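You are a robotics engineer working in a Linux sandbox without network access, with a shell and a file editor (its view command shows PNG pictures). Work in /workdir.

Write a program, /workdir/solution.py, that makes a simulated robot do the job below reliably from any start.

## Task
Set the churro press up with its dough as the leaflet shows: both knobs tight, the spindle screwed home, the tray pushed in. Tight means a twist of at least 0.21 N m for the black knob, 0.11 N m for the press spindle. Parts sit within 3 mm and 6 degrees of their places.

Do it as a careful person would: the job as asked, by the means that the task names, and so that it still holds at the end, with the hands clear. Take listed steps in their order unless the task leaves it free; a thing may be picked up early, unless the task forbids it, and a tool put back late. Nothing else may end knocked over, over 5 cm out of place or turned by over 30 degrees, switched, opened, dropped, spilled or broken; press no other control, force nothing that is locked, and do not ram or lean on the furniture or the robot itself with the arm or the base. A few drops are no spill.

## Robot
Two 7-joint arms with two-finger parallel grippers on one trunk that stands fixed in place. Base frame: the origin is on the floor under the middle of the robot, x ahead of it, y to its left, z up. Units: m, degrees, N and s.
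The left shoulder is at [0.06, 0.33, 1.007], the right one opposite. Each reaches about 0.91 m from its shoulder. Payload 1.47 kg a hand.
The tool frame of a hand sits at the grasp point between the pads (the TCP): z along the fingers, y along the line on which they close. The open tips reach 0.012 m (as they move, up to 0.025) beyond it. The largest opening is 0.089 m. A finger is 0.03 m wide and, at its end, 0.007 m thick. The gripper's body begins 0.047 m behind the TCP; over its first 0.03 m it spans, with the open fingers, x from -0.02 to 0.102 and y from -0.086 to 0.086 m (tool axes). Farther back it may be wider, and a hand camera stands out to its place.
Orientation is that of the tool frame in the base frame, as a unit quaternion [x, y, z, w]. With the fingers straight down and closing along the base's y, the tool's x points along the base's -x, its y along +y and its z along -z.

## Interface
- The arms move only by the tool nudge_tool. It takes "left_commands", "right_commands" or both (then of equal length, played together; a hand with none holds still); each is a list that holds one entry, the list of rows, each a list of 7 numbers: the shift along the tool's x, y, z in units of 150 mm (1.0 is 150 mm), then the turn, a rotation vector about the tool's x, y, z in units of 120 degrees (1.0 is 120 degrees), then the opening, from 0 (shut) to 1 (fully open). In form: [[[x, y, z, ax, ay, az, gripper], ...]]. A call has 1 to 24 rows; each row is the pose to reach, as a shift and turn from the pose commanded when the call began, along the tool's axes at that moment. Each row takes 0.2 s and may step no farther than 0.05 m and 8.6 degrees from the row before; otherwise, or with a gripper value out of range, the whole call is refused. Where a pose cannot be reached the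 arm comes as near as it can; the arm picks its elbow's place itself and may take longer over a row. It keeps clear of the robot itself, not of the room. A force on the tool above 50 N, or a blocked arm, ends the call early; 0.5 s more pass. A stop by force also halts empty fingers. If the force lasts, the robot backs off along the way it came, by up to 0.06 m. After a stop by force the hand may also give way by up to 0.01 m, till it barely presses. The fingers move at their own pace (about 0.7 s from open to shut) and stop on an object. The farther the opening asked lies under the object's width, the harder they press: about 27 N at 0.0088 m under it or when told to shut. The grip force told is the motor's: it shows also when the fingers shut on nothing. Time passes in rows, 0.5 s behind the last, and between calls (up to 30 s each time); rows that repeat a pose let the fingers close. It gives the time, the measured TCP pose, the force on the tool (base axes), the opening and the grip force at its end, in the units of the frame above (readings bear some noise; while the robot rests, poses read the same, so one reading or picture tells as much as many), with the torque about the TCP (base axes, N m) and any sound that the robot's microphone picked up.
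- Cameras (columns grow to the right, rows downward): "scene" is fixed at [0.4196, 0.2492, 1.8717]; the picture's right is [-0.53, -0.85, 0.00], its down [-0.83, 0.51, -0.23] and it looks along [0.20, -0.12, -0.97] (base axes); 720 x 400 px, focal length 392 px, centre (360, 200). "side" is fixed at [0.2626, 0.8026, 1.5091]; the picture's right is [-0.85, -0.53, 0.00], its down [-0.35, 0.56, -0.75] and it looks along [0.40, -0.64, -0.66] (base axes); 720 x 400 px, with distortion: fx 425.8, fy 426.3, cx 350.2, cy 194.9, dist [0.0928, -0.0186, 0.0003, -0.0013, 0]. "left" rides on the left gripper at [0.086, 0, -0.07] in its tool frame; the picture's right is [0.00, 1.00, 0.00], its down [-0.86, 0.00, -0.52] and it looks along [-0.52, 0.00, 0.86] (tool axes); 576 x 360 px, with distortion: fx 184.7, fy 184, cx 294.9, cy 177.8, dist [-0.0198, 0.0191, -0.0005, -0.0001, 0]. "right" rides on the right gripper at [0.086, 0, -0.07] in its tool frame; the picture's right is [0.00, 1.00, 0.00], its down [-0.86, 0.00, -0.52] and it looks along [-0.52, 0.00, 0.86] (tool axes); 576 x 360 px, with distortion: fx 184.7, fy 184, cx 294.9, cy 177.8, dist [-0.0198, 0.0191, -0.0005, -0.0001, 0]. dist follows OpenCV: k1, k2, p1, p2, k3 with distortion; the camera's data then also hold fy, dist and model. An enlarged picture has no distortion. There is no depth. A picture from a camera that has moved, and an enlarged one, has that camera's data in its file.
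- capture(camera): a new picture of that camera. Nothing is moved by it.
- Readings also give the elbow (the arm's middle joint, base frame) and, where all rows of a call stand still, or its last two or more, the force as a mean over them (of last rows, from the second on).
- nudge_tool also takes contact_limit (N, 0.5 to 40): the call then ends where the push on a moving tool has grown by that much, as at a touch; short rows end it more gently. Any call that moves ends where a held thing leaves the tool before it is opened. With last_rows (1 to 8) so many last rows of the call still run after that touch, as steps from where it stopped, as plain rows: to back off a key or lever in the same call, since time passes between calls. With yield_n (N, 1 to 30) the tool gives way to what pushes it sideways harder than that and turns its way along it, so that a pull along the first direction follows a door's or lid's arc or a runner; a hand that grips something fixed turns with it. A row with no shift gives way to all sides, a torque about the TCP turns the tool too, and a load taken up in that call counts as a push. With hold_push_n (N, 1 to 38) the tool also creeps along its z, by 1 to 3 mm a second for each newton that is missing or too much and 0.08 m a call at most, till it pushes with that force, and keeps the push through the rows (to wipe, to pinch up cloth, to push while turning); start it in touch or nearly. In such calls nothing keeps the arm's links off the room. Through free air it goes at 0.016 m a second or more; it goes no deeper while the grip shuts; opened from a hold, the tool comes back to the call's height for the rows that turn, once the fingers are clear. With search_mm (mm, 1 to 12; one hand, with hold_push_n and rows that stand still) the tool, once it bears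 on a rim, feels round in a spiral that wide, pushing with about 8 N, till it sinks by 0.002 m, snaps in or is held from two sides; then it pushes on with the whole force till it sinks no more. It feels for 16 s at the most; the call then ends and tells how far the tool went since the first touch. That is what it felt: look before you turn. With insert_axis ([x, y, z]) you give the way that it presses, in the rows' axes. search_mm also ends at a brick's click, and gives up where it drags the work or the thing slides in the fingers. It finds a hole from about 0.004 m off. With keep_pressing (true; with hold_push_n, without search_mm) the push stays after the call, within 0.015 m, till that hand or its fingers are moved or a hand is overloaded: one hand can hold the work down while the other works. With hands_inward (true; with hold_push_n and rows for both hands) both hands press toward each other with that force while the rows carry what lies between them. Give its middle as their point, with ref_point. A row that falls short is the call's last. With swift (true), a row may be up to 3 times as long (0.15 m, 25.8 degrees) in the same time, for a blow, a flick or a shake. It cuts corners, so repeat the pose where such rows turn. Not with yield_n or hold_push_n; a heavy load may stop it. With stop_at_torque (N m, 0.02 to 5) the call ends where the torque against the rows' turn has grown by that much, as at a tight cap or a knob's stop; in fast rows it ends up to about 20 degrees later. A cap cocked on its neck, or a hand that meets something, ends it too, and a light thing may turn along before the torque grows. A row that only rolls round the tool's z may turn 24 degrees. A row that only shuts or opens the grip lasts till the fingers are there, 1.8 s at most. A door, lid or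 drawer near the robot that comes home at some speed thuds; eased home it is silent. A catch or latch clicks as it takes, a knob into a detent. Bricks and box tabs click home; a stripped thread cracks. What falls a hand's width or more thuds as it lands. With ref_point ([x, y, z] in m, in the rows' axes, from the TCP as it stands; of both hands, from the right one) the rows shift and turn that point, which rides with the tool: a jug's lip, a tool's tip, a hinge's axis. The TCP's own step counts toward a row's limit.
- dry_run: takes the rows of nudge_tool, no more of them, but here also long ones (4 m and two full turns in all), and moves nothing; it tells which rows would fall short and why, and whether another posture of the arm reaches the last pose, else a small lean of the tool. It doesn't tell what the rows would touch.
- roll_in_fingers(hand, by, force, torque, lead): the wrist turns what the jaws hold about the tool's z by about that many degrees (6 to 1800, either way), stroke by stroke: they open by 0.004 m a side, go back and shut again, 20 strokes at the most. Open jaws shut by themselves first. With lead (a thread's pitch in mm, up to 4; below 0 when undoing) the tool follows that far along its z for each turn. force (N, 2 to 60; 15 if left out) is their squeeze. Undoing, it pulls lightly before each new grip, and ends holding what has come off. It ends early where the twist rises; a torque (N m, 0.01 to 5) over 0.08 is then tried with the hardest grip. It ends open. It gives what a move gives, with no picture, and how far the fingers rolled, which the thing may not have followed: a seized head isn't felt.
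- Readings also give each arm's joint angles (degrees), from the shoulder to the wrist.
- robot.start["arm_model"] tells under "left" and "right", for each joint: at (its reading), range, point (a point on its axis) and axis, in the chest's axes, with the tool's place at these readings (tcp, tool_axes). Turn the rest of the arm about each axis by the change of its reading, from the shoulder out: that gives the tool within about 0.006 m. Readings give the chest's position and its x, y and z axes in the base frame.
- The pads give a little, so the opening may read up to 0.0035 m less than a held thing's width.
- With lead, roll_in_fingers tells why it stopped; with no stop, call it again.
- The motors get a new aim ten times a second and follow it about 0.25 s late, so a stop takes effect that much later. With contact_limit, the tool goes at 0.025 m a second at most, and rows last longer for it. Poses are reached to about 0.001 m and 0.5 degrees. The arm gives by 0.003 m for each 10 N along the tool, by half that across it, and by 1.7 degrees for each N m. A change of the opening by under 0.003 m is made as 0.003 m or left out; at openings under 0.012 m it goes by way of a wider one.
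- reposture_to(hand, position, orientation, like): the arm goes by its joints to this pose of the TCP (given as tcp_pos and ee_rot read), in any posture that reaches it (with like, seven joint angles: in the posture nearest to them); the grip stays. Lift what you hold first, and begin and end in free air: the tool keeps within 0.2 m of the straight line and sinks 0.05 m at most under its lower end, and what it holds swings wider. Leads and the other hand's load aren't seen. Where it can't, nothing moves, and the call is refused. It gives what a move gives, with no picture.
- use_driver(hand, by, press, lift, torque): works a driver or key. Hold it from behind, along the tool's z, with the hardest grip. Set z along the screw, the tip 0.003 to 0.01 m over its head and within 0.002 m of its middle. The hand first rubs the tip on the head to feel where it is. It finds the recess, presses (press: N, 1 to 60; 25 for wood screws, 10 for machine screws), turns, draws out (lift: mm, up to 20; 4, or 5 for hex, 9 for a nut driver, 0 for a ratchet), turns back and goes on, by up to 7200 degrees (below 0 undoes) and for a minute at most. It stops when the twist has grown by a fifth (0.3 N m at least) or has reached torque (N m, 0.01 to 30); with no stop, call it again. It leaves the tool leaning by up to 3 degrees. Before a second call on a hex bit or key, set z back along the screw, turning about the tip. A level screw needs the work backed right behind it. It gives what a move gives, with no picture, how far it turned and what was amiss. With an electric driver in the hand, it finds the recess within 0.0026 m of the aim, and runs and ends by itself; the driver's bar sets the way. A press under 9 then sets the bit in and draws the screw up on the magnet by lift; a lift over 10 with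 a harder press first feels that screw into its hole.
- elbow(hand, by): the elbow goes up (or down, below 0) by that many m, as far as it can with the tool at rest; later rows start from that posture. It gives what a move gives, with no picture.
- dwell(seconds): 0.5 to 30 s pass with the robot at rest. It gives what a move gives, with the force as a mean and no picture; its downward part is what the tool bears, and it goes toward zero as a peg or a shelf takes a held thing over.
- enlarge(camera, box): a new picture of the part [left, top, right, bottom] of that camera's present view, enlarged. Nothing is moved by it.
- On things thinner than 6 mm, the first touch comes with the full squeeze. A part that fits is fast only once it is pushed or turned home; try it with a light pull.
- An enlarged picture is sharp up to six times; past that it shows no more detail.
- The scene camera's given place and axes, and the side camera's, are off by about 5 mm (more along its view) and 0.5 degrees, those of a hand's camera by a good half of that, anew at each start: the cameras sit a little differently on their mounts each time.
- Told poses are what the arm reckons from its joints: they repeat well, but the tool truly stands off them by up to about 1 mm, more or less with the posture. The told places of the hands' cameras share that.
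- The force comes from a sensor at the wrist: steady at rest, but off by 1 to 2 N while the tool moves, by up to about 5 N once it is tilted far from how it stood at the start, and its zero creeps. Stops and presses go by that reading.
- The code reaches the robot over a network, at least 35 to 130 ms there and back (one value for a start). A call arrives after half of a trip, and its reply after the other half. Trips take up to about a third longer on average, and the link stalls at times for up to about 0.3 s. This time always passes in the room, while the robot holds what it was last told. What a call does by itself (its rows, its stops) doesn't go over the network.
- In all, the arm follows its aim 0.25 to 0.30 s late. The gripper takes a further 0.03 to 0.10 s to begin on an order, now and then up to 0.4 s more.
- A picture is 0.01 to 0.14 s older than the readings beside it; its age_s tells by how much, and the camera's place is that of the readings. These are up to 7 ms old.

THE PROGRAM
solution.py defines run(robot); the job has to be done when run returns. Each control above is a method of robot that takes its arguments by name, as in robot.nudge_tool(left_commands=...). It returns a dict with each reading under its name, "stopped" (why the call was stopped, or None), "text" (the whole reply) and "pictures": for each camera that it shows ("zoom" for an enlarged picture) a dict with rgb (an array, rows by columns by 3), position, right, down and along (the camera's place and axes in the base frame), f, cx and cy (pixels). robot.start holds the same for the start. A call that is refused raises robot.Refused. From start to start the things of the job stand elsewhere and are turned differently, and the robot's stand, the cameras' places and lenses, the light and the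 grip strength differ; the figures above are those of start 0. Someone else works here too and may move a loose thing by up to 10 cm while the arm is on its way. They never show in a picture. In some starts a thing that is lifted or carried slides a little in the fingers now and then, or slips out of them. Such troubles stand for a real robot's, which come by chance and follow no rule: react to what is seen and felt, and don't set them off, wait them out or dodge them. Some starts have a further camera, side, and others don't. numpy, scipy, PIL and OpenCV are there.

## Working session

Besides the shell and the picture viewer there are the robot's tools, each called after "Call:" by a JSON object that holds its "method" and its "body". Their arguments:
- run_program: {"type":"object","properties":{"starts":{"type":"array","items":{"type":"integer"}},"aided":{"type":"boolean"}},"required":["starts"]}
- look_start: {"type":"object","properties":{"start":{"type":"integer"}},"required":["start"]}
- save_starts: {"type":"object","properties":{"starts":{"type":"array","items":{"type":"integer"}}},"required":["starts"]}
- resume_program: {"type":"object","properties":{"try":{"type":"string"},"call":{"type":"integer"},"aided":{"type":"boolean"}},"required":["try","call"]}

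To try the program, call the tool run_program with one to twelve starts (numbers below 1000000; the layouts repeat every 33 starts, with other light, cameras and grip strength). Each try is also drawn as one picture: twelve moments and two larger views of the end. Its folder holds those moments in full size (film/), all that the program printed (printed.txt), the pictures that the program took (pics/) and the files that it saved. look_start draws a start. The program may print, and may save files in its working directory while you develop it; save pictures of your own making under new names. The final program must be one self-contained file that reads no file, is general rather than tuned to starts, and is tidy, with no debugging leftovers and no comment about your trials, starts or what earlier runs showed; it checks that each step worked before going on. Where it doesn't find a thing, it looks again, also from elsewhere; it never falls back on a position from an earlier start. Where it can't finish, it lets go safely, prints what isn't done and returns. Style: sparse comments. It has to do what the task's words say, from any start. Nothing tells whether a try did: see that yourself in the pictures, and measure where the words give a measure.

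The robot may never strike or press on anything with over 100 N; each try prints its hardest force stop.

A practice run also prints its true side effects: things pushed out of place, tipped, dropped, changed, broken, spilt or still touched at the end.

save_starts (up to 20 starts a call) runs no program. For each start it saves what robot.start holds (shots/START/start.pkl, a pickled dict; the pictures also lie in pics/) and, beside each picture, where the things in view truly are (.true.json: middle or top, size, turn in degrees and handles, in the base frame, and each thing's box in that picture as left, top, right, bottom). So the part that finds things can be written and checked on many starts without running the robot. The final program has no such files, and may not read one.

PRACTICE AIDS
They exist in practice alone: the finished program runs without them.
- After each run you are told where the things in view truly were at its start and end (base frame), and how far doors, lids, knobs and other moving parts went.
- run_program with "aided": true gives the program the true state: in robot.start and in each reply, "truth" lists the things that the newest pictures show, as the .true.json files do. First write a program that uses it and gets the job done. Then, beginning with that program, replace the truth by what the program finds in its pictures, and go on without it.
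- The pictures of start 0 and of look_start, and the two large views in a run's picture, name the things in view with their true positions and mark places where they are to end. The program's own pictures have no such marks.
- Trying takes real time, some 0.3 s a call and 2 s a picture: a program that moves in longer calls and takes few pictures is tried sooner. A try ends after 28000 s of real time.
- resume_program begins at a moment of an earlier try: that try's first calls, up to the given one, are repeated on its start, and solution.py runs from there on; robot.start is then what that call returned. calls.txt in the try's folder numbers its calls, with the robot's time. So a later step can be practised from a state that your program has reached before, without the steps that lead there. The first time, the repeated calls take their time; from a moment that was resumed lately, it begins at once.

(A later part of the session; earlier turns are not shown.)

```bash
cd /workdir; ls; wc -l src/*; cat src/c_arm.py
```

```text
base0.py
build.py
dev.py
e1.py
e10.py
e11.py
e12.py
e13.py
e14.py
e15.py
e16.py
e17.py
e18.py
e2.py
e3.py
e4.py
e5.py
e6.py
e7.py
e8.py
e9.py
ev.sh
exp1.py
fm.py
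fm2.py
full.py
k0.py
lg.sh
mont.py
pics
pm.py
runs
shots
sm.sh
solution.py
src
src_028
src_029
src_031
start0
t1.py
t1.txt
t10.py
t11.py
t12.py
t13.py
t14.py
t15.py
t16.py
t17.py
t18.py
t19.py
t2.py
t20.py
t21.py
t3.py
t4.py
t5.py
t6.py
t7.py
t8.py
t9.py
v0.py
  126 src/a_geom.py
  184 src/b_shapes.py
  259 src/b_view.py
  180 src/c_arm.py
  739 src/d_job.py
   85 src/z_debug.py
 1573 total
# ---------------------------------------------------------------- arms

class Chain:
    """The kinematics of one arm."""
    EASY = np.radians([0, 30, 0, 100, 0, 30, 0])

    def __init__(self, start, side):
        model = start["arm_model"][side]
        chest, axes = np.array(start["chest position"]), np.array(start["chest axes"])
        self.zero = np.radians(model["at"])
        self.low, self.high = np.radians(np.array(model["range"]) + [8, -8]).T
        self.points = np.array(model["point"]) @ axes + chest
        self.axes = np.array(model["axis"]) @ axes
        self.tool = Pose(np.array(model["tcp"]) @ axes + chest, (np.array(model["tool_axes"]) @ axes).T)
        self.shoulder = self.points[1]
        self.wrist = self.tool.R.T @ (self.points[5] - self.tool.p)
        self.span = np.linalg.norm(self.points[3] - self.points[1]) + np.linalg.norm(self.points[5] - self.points[3])

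    def slack(self, pose):
        """How far the arm is from full stretch at this pose."""
        x, y, z = pose.R.T @ (self.shoulder - pose.p)
        return self.span - math.hypot(z - self.wrist[2], math.hypot(x, y) - math.hypot(*self.wrist[:2]))

    def forward(self, joints):
        link, points, axes = ORIGIN, [], []
        for point, axis, angle in zip(self.points, self.axes, np.degrees(joints - self.zero)):
            points.append(link.world(point))
            axes.append(link.R @ axis)
            link = link.swung(axes[-1] * angle, points[-1])
        return link @ self.tool, np.array(points), np.array(axes)

    def posture(self, goal):
        """Joint angles near the easy posture that reach the goal."""
        joints = self.EASY.copy()
        for i in range(45):
            pose, points, axes = self.forward(joints)
            error = np.r_[goal.p - pose.p, 0.3 * np.radians(turn_of(goal.R @ pose.R.T))]
            J = np.vstack([np.cross(axes, pose.p - points).T, 0.3 * axes.T])
            inverse = J.T @ np.linalg.inv(J @ J.T + 1e-4 * np.eye(6))
            step = inverse @ error + (np.eye(7) - inverse @ J) @ (self.EASY - joints) * (0.2 if i < 35 else 0)
            joints = np.clip(joints + step * min(1.0, 0.3 / (abs(step).max() + 1e-9)), self.low, self.high)
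        return np.degrees(joints)

    def gets_to(self, goal, things):
        """Whether the joints reach the goal with the forearm clear of these things."""
        pose, points, _ = self.forward(np.radians(self.posture(goal)))
        return pose.miss(goal) < 0.003 and room_for(np.linspace(points[3], points[5], 8), 0.07, things) > 0


class Hand:
    """One arm with its gripper and camera."""

    def __init__(self, robot, side):
        self.robot, self.side = robot, side
        self.state = robot.start
        self.chain = Chain(robot.start, side)
        self.lens = robot.start["pictures"][side]
        self.mount, self.stand, self.load = ORIGIN, None, None
        self.opening = self.gap

    def reading(self, name):
        return np.array(self.state[f"{self.side}_{name}"], float)

    @property
    def pose(self):
        return Pose(self.reading("tcp_pos"), Rotation.from_quat(self.reading("ee_rot")).as_matrix())

    @property
    def heading(self):
        return wrapped(self.pose.heading + 180)

    @property
    def gap(self):
        return float(self.reading("finger_gap"))

    @property
    def squeeze(self):
        return float(self.reading("grip_force"))

    def facing(self, place):
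        """The heading from the shoulder to a place."""
        return math.degrees(math.atan2(*(place - self.chain.shoulder)[1::-1]))

    def play(self, rows, **options):
        """Runs rows of (pose, opening); tells why they were cut short, if they were."""
        back = self.pose.inverse()
        commands = []
        for pose, opening in rows:
            step = back @ pose
            commands.append([float(v) for v in (*step.p / 0.15, *turn_of(step.R) / 120, min(1.0, opening / FULL_GAP))])
        self.state = self.robot.nudge_tool(**{f"{self.side}_commands": [commands]}, **options)
        return self.state["stopped"]

    def move(self, goal, step=0.035, **options):
        """A straight move in even rows; tells why it was cut short, if it was."""
        for _ in range(8):
            start = self.pose
            count = max(1, math.ceil(np.linalg.norm(goal.p - start.p) / step),
                        math.ceil(np.linalg.norm(turn_of(goal.R @ start.R.T)) / 7))
            rows = [(start.toward(goal, min(1.0, (i + 1) / count)), self.opening) for i in range(count + 1)]
            stopped = self.play(rows[:24], **options)
            if stopped or count <= 24:
                break
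        return stopped

    def swing(self, axis, turn, shift, opening, step=7.8, **options):
        """Sets the fingers, then turns about an upright axis and shifts on the way."""
        start, self.opening = self.pose, opening
        shares = np.linspace(0, 1, 1 + max(1, math.ceil(abs(turn) / step)))
        return self.play([(start.swung(UP * turn * s, axis).moved(shift * s), opening) for s in shares], **options)

    def go(self, goal, step=0.035):
        """A move through free air."""
        for _ in range(3):
            stopped = self.move(goal, step)
            if stopped or self.pose.miss(goal) < 0.003:
                break
        if stopped or self.pose.miss(goal) > 0.008:
            raise Retry(f"the {self.side} hand did not get there ({stopped})")

    def bear(self, goal, step):
        """A move with a load, noted for the way back."""
        self.go(goal, step)
        self.load.way.append(goal)

    def settle(self, point, place):
        """Brings a point of the tool's frame down to a place. Joints stick in tiny moves, so it corrects from above."""
        self.go(self.pose.moved(place - self.pose.world(point)), step=0.01)
        for leeway in np.linspace(0.35, 0.65, 8) * MM:
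            if apart(self.pose.world(point), place) > leeway:
                goal = self.pose.moved(place - self.pose.world(point))
                self.play([(goal.raised(height), self.opening) for height in (0.008, 0.008, 0, 0)])

    def travel(self, goal):
        """A long move, high over the table, into an easy posture."""
        try:
            self.state = self.robot.reposture_to(
                hand=self.side, position=goal.p.tolist(), orientation=Rotation.from_matrix(goal.R).as_quat().tolist(),
                like=self.chain.posture(goal).tolist())
        except self.robot.Refused:
            self.go(goal)

    def perch(self, tool):
        """A pose high over this one, drawn back toward the shoulder as far as the reach demands."""
        high = tool.raised(TABLE + 0.32 - tool.p[2])
        for _ in range(30):
            if self.chain.slack(high) < 0.02:
                high = high.moved(-0.01 * ahead(self.facing(high.p)))
        return high

    def holds(self, thick):
        return self.squeeze > 0.8 and abs(self.gap - thick) < min(0.005, thick / 2)

    def set_gap(self, opening):
        self.opening = opening
        self.play([(self.pose, opening)] * 2)

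    def twist(self, axis, count):
        """The torque about an upright axis, as a mean of some readings."""
        total = 0.0
        for i in range(count):
            if i:
                self.state = self.robot.dwell(seconds=0.5)
            total += (self.reading("moment") + np.cross(self.pose.p - axis, self.reading("contact_force")))[2]
        return total / count

    def look(self, point=None, size=None):
        """A picture that spans this size round the point, or the camera's whole field."""
        height, width = self.lens["rgb"].shape[:2]
        box = [0, 0, width, height]
        if point is not None:
            x, y, z = (self.pose @ LENS @ self.mount).local(point)
            half = np.clip(self.lens["f"] * size / 2 / z, height / 12, height / 2) * np.array([width / height, 1])
            middle = np.array([x, y]) * self.lens["f"] / z + [self.lens["cx"], self.lens["cy"]]
            middle = np.clip(middle, half, [width, height] - half)
            box = [int(round(v)) for v in (*(middle - half), *(middle + half))]
        picture = self.robot.enlarge(camera=self.side, box=box)["pictures"]["zoom"]
        return View(picture, self.mount, self.pose, self.gap)
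```

```bash
cd /workdir; sed -n 1,420p src/d_job.py
```

```text
# ---------------------------------------------------------------- the job

# In mm: where the pads' lowest corners go on the part (height, aside), the part's thickness there, and the
# openings to come down with, to hold with and to let go with. The leans are in order of preference.
Grip = namedtuple("Grip", "height aside thick wide shut loose leans")
GRIPS = {
    DIE: Grip(22.5, 0, 43, 58, 0, 52, (38, 42, 46)),
    SEAL: Grip(0.7, 25, 5, 18, 0, 13, (38, 42, 46)),
    BARREL: Grip(72, 0, 51, 66, 0, 60, (35, 40, 30, 45)),
    DOUGH: Grip(41, 0, 36, 56, 35, 48, (35, 40, 30, 45)),
    PISTON: Grip(13.5, 0, 16, 32, 0, 22, (30, 35, 25, 40, 45)),
    YOKE: Grip(11.5, 0, 28, 44, 0, 38, (35, 40, 30, 45, 50)),
    KNOB: Grip(2, 0, 30, 44, 0, 38, (42, 46, 38, 50, 34, 54, 30, 58)),
    SPINDLE: Grip(78, 0, 45, 62, 0, 55, (30, 35, 25, 40, 45)),
    TRAY: Grip(4.5, 73.7, 3, 24, 0, 14, (30, 35, 25, 40)),
}
# The height of a part's foot over the stand's, in mm: where it enters, where it is let go, where it then sits.
Levels = namedtuple("Levels", "entry release seat")
LEVELS = {
    DIE: Levels(70, 54, 54), SEAL: Levels(87.5, 93, 75), BARREL: Levels(88, 80, 80), DOUGH: Levels(180, 144, 88),
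    PISTON: Levels(180, 169.5, 146), YOKE: Levels(200, 180.5, 180.5), KNOB: Levels(200, 198, 198),
    SPINDLE: Levels(206, 203, 203), TRAY: Levels(20, 14, 14),
}
# In mm the pitch, the foot's height when home and the pads' height on the part; in degrees the thread's length
# and the hand's stroke; the twist to reach.
Thread = namedtuple("Thread", "pitch home pads length stroke tight")
THREADS = {KNOB: Thread(1.25, 190.5, 5, 2160, 60, 0.3), SPINDLE: Thread(6.0, 178, 80, 1440, 90, 0.17)}
# What a hand holds, the tool's poses since it took it, and its thickness.
Load = namedtuple("Load", "thing way thick")
# A fallen part's tilt afterwards, how good the grip is, the tool's pose, the thickness, the lean to set it down with.
Turn = namedtuple("Turn", "tilt worth pick thick lean")
# The hand's lean, the side of the part that it takes, its headings at the table and at the seat, its opening.
Plan = namedtuple("Plan", "lean side start end opening")
CRUISE = TABLE + 0.23
SUPPORTS = (STAND, BLOCK, DISH)


def tool_on(pose, grip, heading, lean, side=1):
    """The tool's pose for this grip on a part that stands upright."""
    corner = upright(pose.p, heading).at(0, side * grip.aside * MM, grip.height * MM).p
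    return grip_pose(corner, heading, lean, grip.thick * MM)


def pinches(shape, pose):
    """Where the pads can meet on a fallen part, round its waist or by its ends.

    Each is a point, the line of closing, the thickness there, and two rows of spots that both need the pads on them.
    """
    body, axis = shape.solids[0], pose.R[:, 2]
    level = np.cross(axis, UP if 3 < pose.tilt < 177 else ahead(0))
    level /= np.linalg.norm(level)
    length, spread = (body.high - body.low) * MM, (0.5 * body.long if shape.period else 2) * MM

    def spots(along, across):
        return np.linspace(-1, 1, 7)[:, None] * along + np.array([across, -across])[:, None]

    for spin, share in itertools.product(range(0, 360, 15), (0, 0.3, -0.3) if length > 0.03 else (0,)):
        line = turned(axis * spin) @ level
        yield (pose.world(shape.waist) + share * length * axis, line, 2 * body.long * MM,
               spots(axis * min(length / 2, 0.007), np.cross(axis, line) * spread))
    for side in (1, -1) if shape.height < 0.04 else ():
        yield pose.at(z=shape.height / 2).p, axis * side, shape.height, spots(UP * 0.005, level * 0.003)


def turning_grips(shape, pose):
    """Ways to take a fallen part and to pitch it to a tilt at which it rests, or so near that it tips there."""
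    leans = np.arange(-35, 61, 2.5)
    ends = [leaning(0, lean) for lean in leans]
    aside, bite = np.mgrid[-12:13:2, -2:15:2].reshape(2, -1) * MM
    for point, line, thick, spots in pinches(shape, pose):
        if abs(line[2]) > 0.55:
            continue
        forward = np.cross(UP, line) / math.hypot(*line[:2])
        offsets = np.c_[aside, 0 * aside, tip_reach(thick) - bite]
        for lean in leans[::2]:
            R = turned(line * lean) @ np.column_stack([forward, line, np.cross(forward, line)])
            held, inside = R.T @ pose.R, offsets[:, None, None] + spots @ R
            cover = ((abs(inside[..., 0]) < 0.015) & (inside[..., 2] < tip_reach(thick))).mean(2).min(1)
            cover *= point[2] - offsets @ R[2] - hand_depth(R, thick) > TABLE + 0.0007
            tilts = np.degrees(np.arccos(np.clip([end[2] @ held[:, 2] for end in ends], -1, 1)))
            tilts = tilts if 180 in shape.rests else np.minimum(tilts, 180 - tilts)
            for tilt, short in itertools.product(shape.rests, (0, 10, 20)):
                misses = abs(tilts - tilt - short) + 0.001 * abs(leans - 20)
                i = misses.argmin()
                if misses[i] > 2 or tilt > pose.tilt + 30 or short and not 0 < tilt < pose.tilt - 60:
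                    continue
                fall = (hand_depth(ends[i], thick) - shape.depth(ends[i] @ held)
                        - (R.T @ (point - pose.p) - offsets) @ ends[i][2])
                worth = (0.008 * cover - np.maximum(fall + 0.001, 0) - 0.05 * np.hypot(aside, bite - 0.008)
                         - ((cover < 0.4) | (fall > 0.003)))
                if worth.max() > -0.5:
                    cost = 1e-4 * short + 0.008 * abs(line[2]) + 0.1 * np.linalg.norm(point - pose.world(shape.waist))
                    yield Turn(tilt, worth.max() - cost - 2e-5 * abs(lean - 10),
                               Pose(point - R @ offsets[worth.argmax()], R), thick, leans[i])


class Thing:
    """A loose thing with its pose on the table, or a fitted part with its seat in the stand's frame."""

    def __init__(self, shape, floor=0):
        self.shape = shape
        self.floor = self.first_floor = TABLE + floor * MM
        self.pose = self.seat = self.stood = None
        self.turned = 0.0
        self.trust = 2  # attempts left that count on finding it upright


class Job:
    def __init__(self, robot):
        self.robot = robot
        self.left, self.right = Hand(robot, "left"), Hand(robot, "right")
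        self.stand, self.block, self.dish = Thing(STAND), Thing(BLOCK), Thing(DISH)
        self.die, self.seal, self.barrel = Thing(DIE, 14), Thing(SEAL), Thing(BARREL)
        self.dough, self.piston, self.yoke = Thing(DOUGH, 4), Thing(PISTON), Thing(YOKE)
        self.knobs, self.spindle, self.tray = [Thing(KNOB), Thing(KNOB)], Thing(SPINDLE, 4), Thing(TRAY)
        self.things = [self.stand, self.block, self.dish, self.die, self.seal, self.barrel, self.dough,
                       self.piston, self.yoke, *self.knobs, self.spindle, self.tray]

    def scenery(self, but=()):
        return [(t.shape, self.stand.pose @ t.seat if t.seat else t.pose)
                for t in self.things if (t.pose or t.seat) and t not in but]

    def fitted(self, stand, but=None):
        return [(t.shape, stand @ t.seat) for t in self.things if t.seat and t is not but]

    @property
    def headroom(self):
        """A height over the table at which the empty hand passes over everything."""
        return 0.35 if self.spindle.seat else 0.27

    # ------------------------------------------------------------ finding

    def lookalikes(self, thing):
        """The places of the other parts of this one's colour."""
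        return [pose.p for other, pose in self.scenery(but=[thing, self.stand, self.tray])
                if other.colour == thing.shape.colour]

    def locate(self, view, thing, taken):
        """Updates a loose thing's pose if the picture shows it, away from the places already taken."""
        shape, found, rivals = thing.shape, [], taken + self.lookalikes(thing)
        for score, pose in view.patches(shape, thing.floor, 4):
            if score > 0.4 and all(apart(pose.p, rival) > 0.025 for rival in rivals):
                large = shape.size > 0.1
                fit = view.fit(shape, pose, 0.022 if large else 0.008, 6 if large else 45, doubt=(20, 20, 4, 0, 0, 20),
                               others=self.fitted(pose) if thing is self.stand else ())
                if fit.match > max(0.5, 1.2 - score):
                    found.append((score + fit.match - (2 * apart(pose.p, thing.pose.p) if thing.pose else 0), fit.pose))
        if found:
            pose = max(found, key=lambda item: item[0])[1]
            thing.pose = upright([*pose.p[:2], thing.floor], pose.heading)
        return bool(found)

    def hover(self, hand, place, back=0.1, aside=0.0):
        """Takes the hand high over a place, or as near as it gets."""
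        over = upright([*place[:2], TABLE + self.headroom], hand.facing(place))
        for back in np.arange(min(back, apart(place, hand.chain.shoulder) - 0.31), 0.5, 0.02):
            goal = Pose(over.at(-back, aside).p, leaning(over.heading, 35))
            if hand.chain.slack(goal) > 0.05:
                break
        self.take_turn(hand)
        with contextlib.suppress(Retry):
            hand.travel(goal)

    def look_down(self, hand, place, size, *offset):
        self.hover(hand, place, *offset)
        return hand.look(place, size)

    def look_over(self, hand, place):
        """Tells which loose things stand round a place."""
        view, seen = self.look_down(hand, np.r_[place[:2], TABLE], 0.34), []
        for thing in self.things:
            taken = [other.pose.p for other in seen if other.shape not in SUPPORTS]
            if not thing.seat and thing.trust >= 0 and self.locate(view, thing, taken):
                seen.append(thing)
        return seen

    def places(self, hand, thing, count):
        """Where to look for a thing: where it was last, then over the hand's side of the table."""
        side = 1 if hand is self.left else -1
        usual = ((0.68, 0.25), (0.62, 0.1), (0.7, 0.4), (0.84, 0.3), (0.54, 0.4), (0.52, 0.15), (0.82, 0.0))
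        return ([thing.pose.p] if thing.pose else []) + [np.array([x, 0.1 + side * y, TABLE]) for x, y in usual[:count]]

    def find(self, hand, thing):
        """Tells whether the thing is to be seen standing."""
        return any(thing in self.look_over(hand, place)
                   and (apart(place, thing.pose.p) < 0.1 or thing in self.look_over(hand, thing.pose.p))
                   for place in self.places(hand, thing, 3))

    def search(self, hand, thing):
        """The pose of a part that may lie anywhere and any way up."""
        shape, known, tried = thing.shape, self.scenery(but=[thing]), self.lookalikes(thing)
        for place in self.places(hand, thing, 7):
            view, leads = self.look_down(hand, np.r_[place[:2], TABLE], 0.36), []
            for score, pose in view.patches(shape, TABLE, 6, fallen=True):
                fit = any_way_up([view], shape, pose.p, [0.003, thing.first_floor - TABLE], known)
                leads.append((score + fit.match, fit.pose.world(shape.waist)))
            for score, waist in sorted(leads, key=lambda lead: -lead[0]):
                if score > 0.95 and all(apart(waist, other) > 0.025 for other in tried):
                    tried.append(waist)
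                    views = [self.look_down(hand, waist, 0.18, *offset)
                             for offset in ((0.12, 0.13), (0.26, 0), (0.12, -0.13))]
                    fit = any_way_up(views, shape, waist, [0, 0.005, 0.013, 0.03], known)
                    waist = fit.pose.world(shape.waist)
                    paint = max(view.painted(shape.colour, waist, shape.size / 4) for view in views)
                    if fit.match > 0.52 and (paint > 0.25 or shape in (BARREL, SEAL)):
                        return fit.pose
        raise Failed(f"the {shape.name} is nowhere to be seen")

    def take_turn(self, hand):
        """Parks the other hand and lifts this one clear of everything."""
        self.park(self.right if hand is self.left else self.left)
        self.rise(hand)

    @staticmethod
    def rise(hand):
        if hand.pose.p[2] < TABLE + 0.08:
            hand.go(hand.pose.raised(0.08), step=0.02)
        if hand.pose.p[2] < TABLE + 0.26:
            hand.move(hand.perch(hand.pose))

    def park(self, hand):
        goal = Pose(np.array([0.47, 0.5 if hand is self.left else -0.42, TABLE + 0.32]), leaning(0, 25))
        if np.linalg.norm(hand.pose.p - goal.p) > 0.02:
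            self.rise(hand)
            hand.travel(goal)

    def calibrate(self, hand):
        """Finds how the hand's camera is mounted, from several views of the stand."""
        hand.mount = ORIGIN
        if not self.find(hand, self.stand):
            raise Retry("the stand is not to be seen")
        stand, views = self.stand.pose, []
        hole = stand.at(z=SHELF * MM).p
        for swing, least in ((0, 31), (-40, 25), (0, 52), (40, 40)):
            for lean in range(least, 60, 3):
                eye = Pose(hole, leaning(hand.facing(hole) + swing, lean) @ LENS.R).at(z=-0.03 - self.headroom)
                goal = eye @ LENS.inverse()
                if hand.chain.slack(goal) > 0.03:
                    break
            hand.go(goal)
            views.append(hand.look(hole, 0.22))
        fits = [view.fit(STAND, stand, 0.018, 3, 0.009, FREE, self.fitted(stand)) for view in views]
        for _ in range(2):
            mount, stand, _ = solve_mount(views, fits)
            for i, view in enumerate(views):
                true = View(view.picture, mount, view.tool, view.gap)
                fit = true.fit(STAND, stand, 0.004, doubt=FREE, others=self.fitted(stand))
                fits[i] = Fit(view.eye @ true.eye.inverse() @ fit.pose, fit.match)
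        hand.mount, hand.stand, error = solve_mount(views, fits)
        if error > 0.8 or min(fit.match for fit in fits) < 0.55:
            raise Retry("the views of the stand disagree")

    def sight_stand(self, hand, others=()):
        """Measures the stand afresh, if enough of it shows from where the hand is."""
        view = hand.look(hand.stand.at(-0.01, 0, SHELF * MM).p, 0.21)
        others = self.fitted(hand.stand) + list(others)
        if len(view.outline(STAND, hand.stand, others)[0]) >= 80:
            fit = view.refine(STAND, hand.stand, others=others)
            if fit.match < 0.6:
                fit = best(fit, view.fit(STAND, hand.stand, 0.008, 1.5, others=others))
            if fit.match < 0.35:
                hand.stand = None
                raise Retry("the stand is not where it was")
            if fit.match > 0.6:
                self.stand.pose = hand.stand = upright([*fit.pose.p[:2], hand.stand.p[2]], fit.pose.heading)
        return hand.stand

    # ------------------------------------------------------------ setting a fallen part upright

    def recover(self, hand, thing):
        """Finds a part however it lies and turns it, grip by grip, until it stands."""
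        for _ in range(6):
            pose = self.search(hand, thing)
            level = pose.p[2] - thing.shape.depth(pose.R)
            thing.pose = upright([*pose.world(thing.shape.waist)[:2], level], pose.heading)
            if pose.tilt < 9 or len(thing.shape.rests) == 1:
                floor = min(TABLE, thing.first_floor, key=lambda floor: abs(floor - level))
                thing.floor = floor if abs(floor - level) < 0.003 else level
                thing.pose = thing.pose.raised(thing.floor - level)
                return
            self.turn_over(hand, thing, pose)
        raise Failed(f"the {thing.shape.name} does not stay upright")

    def spots(self, hand, thing):
        """The places with most bare table round them, to set a part down."""
        middle = np.array([0.6, hand.chain.shoulder[1] * 0.9, TABLE])
        self.look_over(hand, middle)
        view, around = hand.look(middle, 0.42), self.scenery(but=[thing])
        grid = middle + np.mgrid[-3:7, -14:15, 0:1].reshape(3, -1).T * 0.02
        return sorted(grid, key=lambda spot: 0.1 * apart(spot, middle) - min(room_for(spot[None], 0, around), 0.08)
                      - 0.1 * view.painted("table", spot, 0.06))[:12]

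    def plan_turn(self, hand, thing, pose):
        """The tool's poses to take a fallen part and to set it down as near to upright as can be; its thickness."""
        spots, turns = self.spots(hand, thing), []
        shape, around = thing.shape, self.scenery(but=[thing])

        def room_at(tool, thick):
            return min(clearance(tool, thick + 0.011, around), hand.chain.slack(tool.raised(0.08)) - 0.01)

        for turn in turning_grips(shape, pose):
            room = room_at(turn.pick, turn.thick)
            if room > 0:
                turns.append(turn._replace(worth=turn.worth + min(room, 0.005) - 0.02 * (room < 0.001)))
        for tilt, _, pick, thick, lean in sorted(turns, key=lambda turn: (turn.tilt, -turn.worth)):
            if not hand.chain.gets_to(pick, around):
                continue
            held, places = pick.inverse() @ pose, []
            into_block = shape is SPINDLE and tilt == 0 and thing.stood
            for spot, heading in itertools.product([thing.stood.p] if into_block else spots, range(-180, 180, 15)):
                rest = shape.lying(spot, leaning(heading, lean) @ held.R)
                place = rest @ held.inverse()
                room, outward = room_at(place, thick), rest.R[:, 2] @ ahead(hand.facing(spot))
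                if room > 0.004:
                    places.append((min(room, 0.03) - 0.01 * outward - 5e-5 * abs(heading), place))
            for _, place in sorted(places, key=lambda item: -item[0])[:10]:
                if hand.chain.gets_to(place, around):
                    return pick, place, thick
        raise Failed(f"the {shape.name} lies where the fingers cannot take it")

    def turn_over(self, hand, thing, pose):
        pose = pose.raised(max(0.0, TABLE + thing.shape.depth(pose.R) - pose.p[2]))
        pick, place, thick = self.plan_turn(hand, thing, pose)
        hand.set_gap(thick + 0.011)
        hand.travel(hand.perch(pick))
        self.lower(hand, pick)
        if hand.pose.p[2] > pick.p[2] + 0.003:
            raise Retry(f"the fingers met something on the way to the {thing.shape.name}")
        self.grasp(hand, thing, GRIPS[DOUGH].thick * MM if thing is self.dough else thick)
        hand.bear(pick.raised(0.04), 0.015)
        hand.bear(hand.perch(pick), 0.025)
        hand.travel(hand.perch(place))
        hand.load.way.append(hand.pose)
        self.lower(hand, place.raised(-0.003))
        if not hand.holds(hand.load.thick) or hand.pose.p[2] > place.p[2] + 0.006:
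            raise Retry(f"the {thing.shape.name} did not come down where it should")
        hand.set_gap(thick + 0.012)
        hand.load, thing.pose = None, upright((place @ pick.inverse() @ pose).p)
        hand.go(place.raised(0.08), step=0.015)
        hand.go(hand.perch(place))

    @staticmethod
    def lower(hand, tool):
        """Brings the hand down to a pose, feeling its way over the last stretch."""
        hand.go(tool.raised(0.08), step=0.025)
        hand.go(tool.raised(0.035), step=0.015)
        hand.move(tool, step=0.003, contact_limit=4)

    # ------------------------------------------------------------ taking

    def plan(self, hand, thing, seat):
        """The grip with most room and reach at both ends."""
        shape, grip = thing.shape, GRIPS[thing.shape]
        around = self.scenery(but=[thing, self.block, self.dish] if thing.floor > TABLE else [thing])
        posts = [(STAND, hand.stand)] if shape in (DIE, SEAL, BARREL) else []
        turns = (0, -30) if shape in THREADS else (0,)

        def rated(pose, heading, lean, side, gap, scenery):
            tool = tool_on(pose, grip, heading, lean, side)
            room = min(clearance(tool, gap * MM, scenery), hand.chain.slack(tool.raised(0.03)) - 0.015, 0.018)
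            return room - 2e-5 * abs(wrapped(heading - hand.facing(pose.p)))

        def near(pose, step):
            first = hand.facing(pose.p) + wrapped(pose.heading - hand.facing(pose.p), step)
            return first + step * np.arange(-(70 // step), 70 // step + 1)

        plans = []
        for (rank, lean), side in itertools.product(enumerate(grip.leans), (1, -1) if shape is SEAL else (1,)):
            if shape in (YOKE, TRAY):
                pairs = [([thing.pose.heading + turn], [seat.heading + turn])
                         for turn in (range(-70, 71, 10) if shape is YOKE else [90])]
            else:
                ends = seat.heading + np.arange(-8, 9, 2) if posts else near(seat, 5)
                pairs = [(near(thing.pose, shape.period or 5), ends)]
            for starts, ends in pairs:
                room, start = max((rated(thing.pose, h, lean, side, grip.wide, around), h) for h in starts)
                space, end = max((min(rated(seat, h + turn, lean, side, grip.loose, posts) for turn in turns), h)
                                 for h in ends)
                opening = np.clip(grip.wide * MM + 2 * (room - 0.004), grip.loose * MM, grip.wide * MM)
                plans.append((min(room, space + 0.006) + 0.1 * (room + space) - 0.001 * rank,
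                              Plan(lean, side, start, end, opening)))
        return max(plans)[1]

    def take(self, hand, thing, seat):
        """Grips a part; gives its pose in the tool's frame and the heading it is to be set down with."""
        thing.trust -= 1
        if thing.trust < 0 or not self.find(hand, thing):
            thing.trust = -1
            self.recover(hand, thing)
        shape, grip = thing.shape, GRIPS[thing.shape]
        entry = hand.stand @ seat.raised(LEVELS[shape].entry * MM - seat.p[2])
        lean, side, start, end, opening = self.plan(hand, thing, entry)
        pose, above = thing.pose.raised(hand.stand.p[2] - TABLE), shape.height - grip.height * MM
        goal = tool_on(pose, grip, start, lean, side)
        hand.set_gap(opening)
        hand.go(goal.raised(CRUISE + 0.03 - goal.p[2]))
        hand.go(goal.raised(above + 0.02), step=0.025)
        pose = self.sight_loose(hand, shape, pose, 0.012)
        goal = tool_on(pose, grip, start + wrapped(pose.heading - thing.pose.heading) * (shape.period > 0), lean, side)
        hand.go(goal.raised(above + 0.006))
        hand.move(goal, step=0.005, contact_limit=5)
        short = hand.pose.p[2] - goal.p[2]
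        if short > 0.0033:
            raise Retry(f"the fingers met something on the way to the {shape.name}")
        pose = self.sight_loose(hand, shape, pose.raised(max(0.0, short - 0.0007)), 0.004)
        goal = tool_on(pose, grip, hand.heading, lean, side)
        if apart(goal.p, hand.pose.p) > 1.2 * MM:
            hand.move(goal, step=0.005, contact_limit=5)
        self.grasp(hand, thing, grip.thick * MM)
        thing.stood = thing.stood or pose
        if not shape.period:
            pose = upright(pose.p, hand.heading)
        heading = entry.heading if shape.period == 180 else wrapped(end - hand.heading + pose.heading)
        held = hand.pose.inverse() @ pose
        return held if grip.aside else Pose(held.p * [1, 0, 1], held.R), heading

    @staticmethod
    def grasp(hand, thing, thick):
        wide = hand.opening
        hand.set_gap(GRIPS[thing.shape].shut * MM)
```

```bash
cd /workdir; sed -n 420,739p src/d_job.py
```

```text
        hand.set_gap(GRIPS[thing.shape].shut * MM)
        if not hand.holds(thick):
            hand.set_gap(wide)
            raise Retry(f"the fingers missed the {thing.shape.name}")
        hand.load = Load(thing, [hand.pose], thick)

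    @staticmethod
    def sight_loose(hand, shape, pose, reach):
        fit = hand.look(pose.raised(shape.height * 0.8).p, shape.width * 1.3 + 2 * reach).fit(shape, pose, reach, 5)
        if fit.match < 0.5:
            raise Retry(f"the {shape.name} is not where it was")
        return upright([*fit.pose.p[:2], pose.p[2]], fit.pose.heading)

    def sight_held(self, hand, shape, held, others=()):
        """Measures how the part sits in the fingers; if it has slid, then downward."""
        if not hand.holds(hand.load.thick):
            raise Retry(f"the {shape.name} has left the fingers")
        pose, shape = hand.pose @ held, SQUEEZED_DOUGH if shape is DOUGH else shape
        view = hand.look(pose.at(z=shape.height * 0.8).p, shape.width * 1.3 + 0.016)

        def fitted(start):
            fit = view.level(shape, start, -np.arange(0, 0.02, 0.004), (1, 1, 5, 0, 1.5, 2), others)
            slid = not -0.0025 < fit.pose.p[2] - start.p[2] < 0.004
            return fit if slid else view.refine(shape, start, (2, 2, 0, 0, 0.3, 2), others)

        fit = fitted(pose)
        if fit.match < 0.75:
            fit = best(fit, fitted(view.sweep(shape, pose, 0.006, 6, 0, others)))
        if fit.match < 0.4:
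            raise Retry(f"the {shape.name} is not in the fingers as it was")
        return hand.pose.inverse() @ fit.pose

    # ------------------------------------------------------------ placing

    def carry(self, hand, thing, seat, held, heading):
        """Lifts a part and carries it high over its seat."""
        hand.bear(hand.pose.raised(0.035), 0.01)
        held = self.sight_held(hand, thing.shape, held)
        hand.bear(hand.pose.raised(CRUISE - (hand.pose @ held).p[2]), 0.025)
        hand.bear(upright([*(hand.stand @ seat).p[:2], CRUISE], heading) @ held.inverse(), 0.025)

    def insert(self, hand, thing, seat, held, heading):
        """Lines the part up over its seat and lowers it; where it meets a rim, it tries again."""
        shape, levels = thing.shape, LEVELS[thing.shape]

        def foot(height):
            return upright((hand.stand @ seat).p, heading).raised(height * MM - seat.p[2])

        unslid = held
        for _ in range(3):
            for height in (levels.entry + 14, levels.entry + 7):
                held = self.sight_held(hand, shape, held)
                self.sight_stand(hand, [(shape, hand.pose @ held)])
                hand.go(foot(height) @ held.inverse(), step=0.02)
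            hand.settle(held.p, foot(levels.entry + 2.5).p)
            hand.move(hand.pose.raised(foot(levels.release - 3).p[2] - hand.pose.world(unslid.p)[2]),
                      step=0.003, contact_limit=5)
            missing = hand.pose.world(held.p)[2] - foot(levels.release).p[2]
            if self.start_thread(hand, hand.pose.world(held.p)) if shape in THREADS else missing < 0.003:
                return
            hand.go(hand.pose.raised(0.018 + foot(levels.entry).p[2] - hand.pose.world(held.p)[2]), step=0.005)
        raise Retry(f"the {shape.name} does not go into its place")

    @staticmethod
    def start_thread(hand, axis):
        """Gives a part its first turn; tells whether it then holds against a light pull."""
        hand.swing(axis, -30, -UP * 0.3 * MM, hand.opening)
        before = hand.pose
        holds = hand.move(before.raised(0.006), step=0.002, contact_limit=4) and hand.gap > 0.01
        if holds:
            hand.move(before, step=0.002)
            hand.load.thing.turned = 30.0
        return holds

    def sight_fitted(self, hand, thing, seat):
        """Where a part sits on the stand, in the stand's frame."""
        shape = thing.shape
        stand = self.sight_stand(hand, [(shape, hand.stand @ seat)] if not thing.seat else ())
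        pose, others = stand @ seat, [(STAND, stand)] + self.fitted(stand, but=thing)
        view = hand.look(pose.at(z=shape.height).p, shape.width * 1.3 + 0.016)
        heights = [0] if shape is TRAY else np.arange(-0.004, 0.013, 0.004)
        swept = view.sweep(shape, pose, 0.005 if shape is DOUGH else 0.003, 30 * (shape in THREADS), 0, others)
        fit = best(*(view.level(shape, start, heights, (2, 2, 5, 0.5, 0.5, 10), others) for start in (pose, swept)))
        return Fit(stand.inverse() @ fit.pose, fit.match)

    @staticmethod
    def let_go(hand):
        grip = GRIPS[hand.load.thing.shape]
        hand.set_gap(hand.load.thick + (grip.loose - grip.thick) * MM)
        hand.load = None
        hand.go(hand.pose.raised(0.04), step=0.02)

    def seated(self, hand, thing, seat):
        """Tells whether a part is seen to sit in its place, and notes just where."""
        fit = self.sight_fitted(hand, thing, seat)
        if (fit.match > 0.55 and abs(fit.pose.p[2] - seat.p[2]) < 0.006
                and apart(fit.pose.p, seat.p) < (0.005 if thing is self.dough else 0.003)):
            thing.seat = upright([*fit.pose.p[:2], seat.p[2]], fit.pose.heading)
        return bool(thing.seat)

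    def fit_part(self, hand, thing, x=0.0, y=0.0):
        """Puts a part in its place on the stand, unless it has slipped into it already."""
        seat = upright([x, y, LEVELS[thing.shape].seat * MM])
        if not hand.stand:
            self.calibrate(hand)
        near = thing.trust < 0 and thing.pose and apart(thing.pose.p, hand.stand.p) < 0.13
        if near or thing is self.tray:
            self.hover(hand, (hand.stand @ seat).p, 0.12 if thing is self.tray else 0.03)
            self.sight_stand(hand)
        if near and thing is self.seal:
            self.ease_seal(hand)
        if near and self.seated(hand, thing, seat):
            return
        held, heading = self.take(hand, thing, seat)
        if thing is self.tray:
            self.slide_in(hand, seat, held)
        else:
            self.carry(hand, thing, seat, held, heading)
            self.insert(hand, thing, seat, held, heading)
        self.let_go(hand)
        if thing is not self.seal:
            hand.set_gap(max(hand.opening, 0.05))
        thing.pose, thing.trust = hand.stand @ seat, -1
        if not self.seated(hand, thing, seat):
            raise Retry(f"the {thing.shape.name} is not seen in its place")

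    def ease_seal(self, hand):
        """The seal may hang on the die's boss; the shut fingers go round just over the boss and sweep it off."""
        def tool(x, y, z=0.09):
            return grip_pose(hand.stand.at(x, y, z).p, hand.stand.heading, 38, 0)

        hand.set_gap(0)
        self.lower(hand, tool(0, 0))
        hand.play([(tool(0.017 * x, 0.016 * y), 0) for x, y, _ in map(ahead, range(0, 420, 20))], contact_limit=5)
        hand.move(tool(0, 0))
        hand.go(tool(0, 0, 0.14))
        hand.set_gap(0.05)

    def slide_in(self, hand, seat, held):
        """Sets the tray down between the rails, a little short of the backstop, and pushes it in."""
        def tool(x, y, z):
            return hand.stand.at(x, y, z) @ held.inverse()

        hand.bear(hand.pose.raised(0.04), 0.01)
        held = self.sight_held(hand, TRAY, held)
        for y in (hand.stand.local(hand.pose.world(held.p))[1], 0):
            hand.bear(tool(-0.124, y, 0.04), 0.02)
        held = self.sight_held(hand, TRAY, held)
        hand.bear(tool(-0.124, 0, 0.027), 0.01)
        hand.move(tool(seat.p[0] - 0.02, 0, 0.027), step=0.005, contact_limit=4)
        held = self.sight_held(hand, TRAY, held, [(STAND, hand.stand)])
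        self.sight_stand(hand, [(TRAY, hand.pose @ held)])
        hand.settle(held.p, hand.stand.at(seat.p[0] - 0.02, 0, 0.023).p)
        hand.move(hand.pose.raised(-0.014), step=0.003, contact_limit=3)
        for leeway in (0.002, 0.0035, 0.005):
            hand.move(hand.pose.moved(hand.stand.R @ [0.002, 0, 0.001]))
            hand.move(hand.pose.moved(hand.stand.R @ [0.024, 0, 0]), step=0.002, contact_limit=3.5)
            if hand.stand.local(hand.pose.world(held.p))[0] > seat.p[0] - leeway:
                return
        raise Retry("the tray sticks short of the backstop")

    def centre_dough(self, hand):
        """The dough drops the last stretch and may land off the middle; the barrel's wall eases it back."""
        grip = GRIPS[BARREL]
        for _ in range(2):
            off = self.dough.seat.p * [1, 1, 0]
            if np.linalg.norm(off) < 0.0022:
                return
            if not hand.stand:
                self.calibrate(hand)
            pose, away = hand.stand @ self.barrel.seat, -hand.stand.R @ off / np.linalg.norm(off)
            plan = self.plan(hand, self.barrel, pose)
            tool = tool_on(pose, grip, plan.end, plan.lean)
            self.take_turn(hand)
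            hand.set_gap(grip.loose * MM)
            hand.travel(hand.perch(tool))
            self.lower(hand, tool)
            hand.set_gap(0)
            middle = hand.pose.moved((hand.stand.p - pose.p) * [1, 1, 0])
            way = [middle.raised(0.0015), middle.moved(0.0025 * away + 0.0015 * UP), middle.raised(0.0015), middle]
            hand.play([(pose, 0) for pose in way for _ in range(4)])
            hand.set_gap(grip.loose * MM)
            hand.go(hand.pose.raised(0.06), step=0.02)
            for thing in (self.barrel, self.dough):
                self.seated(hand, thing, upright(thing.seat.p * UP))

    # ------------------------------------------------------------ screwing

    def screw(self, hand, thing):
        """Runs a part down its thread, stroke by stroke, and tightens it."""
        shape, thread = thing.shape, THREADS[thing.shape]
        grip = GRIPS[shape]._replace(height=thread.pads)
        self.take_turn(hand)
        if not hand.stand:
            self.calibrate(hand)

        def height():
            return (thread.home + thread.pitch * max(0.0, thread.length - thing.turned) / 360) * MM

        def tool(heading):
            return tool_on(upright([*axis[:2], hand.stand.p[2] + height()]), grip, heading, lean)

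        axis = (hand.stand @ thing.seat).p
        first, middle, last = (hand.facing(axis) + side * thread.stroke / 2 for side in (1, 0, -1))
        for lean in range(30, 58, 2):
            if min(map(hand.chain.slack, (tool(first).raised(0.03), tool(last), tool(middle).raised(0.06)))) > 0.025:
                break
        hand.set_gap(grip.wide * MM)
        if apart(hand.pose.p, axis) > 0.02:
            hand.go(tool(middle).raised(0.06).moved(-0.1 * ahead(middle)))
        hand.go(tool(middle).raised(0.06))
        pose = self.sight_thread(hand, thing, height())
        pose = hand.stand @ pose
        axis = pose.p
        goal = tool(first - (first - pose.heading) % shape.period)
        hand.go(goal.raised(0.03))
        if hand.move(goal, step=0.005, contact_limit=5):
            raise Retry(f"the fingers met something on the way to the {shape.name}")
        zero, probes, firm = hand.twist(axis, 4), 0, 0
        while firm < 2:
            before, rest = hand.heading, thread.length - thing.turned
            room = wrapped(before - last)
            if room < 2:
                turn = wrapped(first - before)
                hand.swing(axis, turn, tool(first).p - hand.pose.swung(UP * turn, axis).p, grip.loose * MM)
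                zero = hand.twist(axis, 4) if rest < 200 else zero
                continue
            feeling = rest < 45 or probes > 0
            turn = min(room, 4 if feeling else rest - 40)
            stopped = hand.swing(axis, -turn, -UP * thread.pitch * MM * turn / 360, 0, 7.8,
                                 **({} if feeling else {"stop_at_torque": 0.2}))
            thing.turned += wrapped(before - hand.heading)
            probes = 4 if stopped else probes - 1
            if feeling:
                twist = hand.twist(axis, 3) - zero
                firm = firm + 1 if twist > thread.tight * (1 if rest > -90 else 0.85) else 0
            if not hand.holds(grip.thick * MM) or rest < -200:
                thing.turned = min(thing.turned, thread.length - 45)
                raise Retry(f"the {shape.name} does not follow the fingers")
        hand.set_gap(grip.loose * MM)
        hand.go(hand.pose.raised(0.03), step=0.015)
        hand.go(tool(middle).raised(0.06))
        fit = self.sight_thread(hand, thing, thread.home * MM)
        if thing.turned < thread.length - 120:
            raise Retry(f"the {shape.name} stops short of home")
        thing.seat = upright([*thing.seat.p[:2], thread.home * MM], fit.heading)
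        hand.go(hand.pose.moved(-0.1 * ahead(middle)))

    def sight_thread(self, hand, thing, height):
        """Where a part is on its thread; if clearly higher than thought, its turns are counted anew."""
        thread = THREADS[thing.shape]
        fit = self.sight_fitted(hand, thing, upright([*thing.seat.p[:2], height]))
        if fit.match < 0.4:
            raise Retry(f"the {thing.shape.name} is not to be seen on its thread")
        if fit.match > 0.7 and fit.pose.p[2] > height + 0.0055:
            thing.turned = max(0.0, thread.length - 360 * (fit.pose.p[2] / MM - thread.home) / thread.pitch)
        return fit.pose

    # ------------------------------------------------------------ the whole

    def steps(self):
        """The leaflet's steps, each as a name and a function."""
        left, right, step = self.left, self.right, functools.partial
        for thing in (self.die, self.seal, self.barrel):
            yield f"fit the {thing.shape.name}", step(self.fit_part, left, thing)
        yield "put the dough in", step(self.fit_part, right, self.dough)
        yield "centre the dough", step(self.centre_dough, left)
        yield "put the piston in", step(self.fit_part, left, self.piston)
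        yield "fit the yoke", step(self.fit_part, right, self.yoke)
        for knob, side, y in zip(self.knobs, ("left", "right"), (POST, -POST)):
            yield f"put the {side} knob on", step(self.fit_part, right, knob, y=y * MM)
        for knob, side in zip(self.knobs, ("left", "right")):
            yield f"tighten the {side} knob", step(self.screw, left, knob)
        yield "put the spindle in", lambda: self.fit_part(left, self.spindle, *self.yoke.seat.p[:2])
        yield "screw the spindle home", step(self.screw, left, self.spindle)
        yield "push the tray in", step(self.fit_part, right, self.tray, x=BACKSTOP * MM)

    def put_back(self, hand):
        """Empties a hand: what it still holds goes back the way it came."""
        if hand.load:
            thing, way, thick = hand.load
            for pose in way[:0:-1]:
                if hand.holds(thick):
                    hand.move(pose, step=0.025)
            if hand.holds(thick):
                hand.move(way[0].raised(-0.002), step=0.004, contact_limit=3)
            else:
                thing.pose, thing.trust = upright([*hand.pose.p[:2], TABLE]), -1
            self.let_go(hand)
        elif hand.squeeze > 0.8:
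            hand.set_gap(hand.gap + 0.01)

    def persist(self, step):
        for _ in range(7):
            try:
                for hand in (self.left, self.right):
                    self.put_back(hand)
                return step()
            except (Retry, self.robot.Refused) as trouble:
                print(f"Starting this step over: {trouble}.")
        raise Failed("seven attempts went wrong")

    def stand_clear(self):
        for action, hand in itertools.product((self.put_back, self.park), (self.left, self.right)):
            with contextlib.suppress(Retry, self.robot.Refused):
                action(hand)


def run(robot):
    job = Job(robot)
    steps = list(job.steps())
    try:
        while steps:
            job.persist(steps[0][1])
            steps.pop(0)
        print("The churro press is set up.")
    except Failed as reason:
        print(f"Stopping: {reason}. Not done: {'; '.join(name for name, _ in steps)}.")
    finally:
        job.stand_clear()
```

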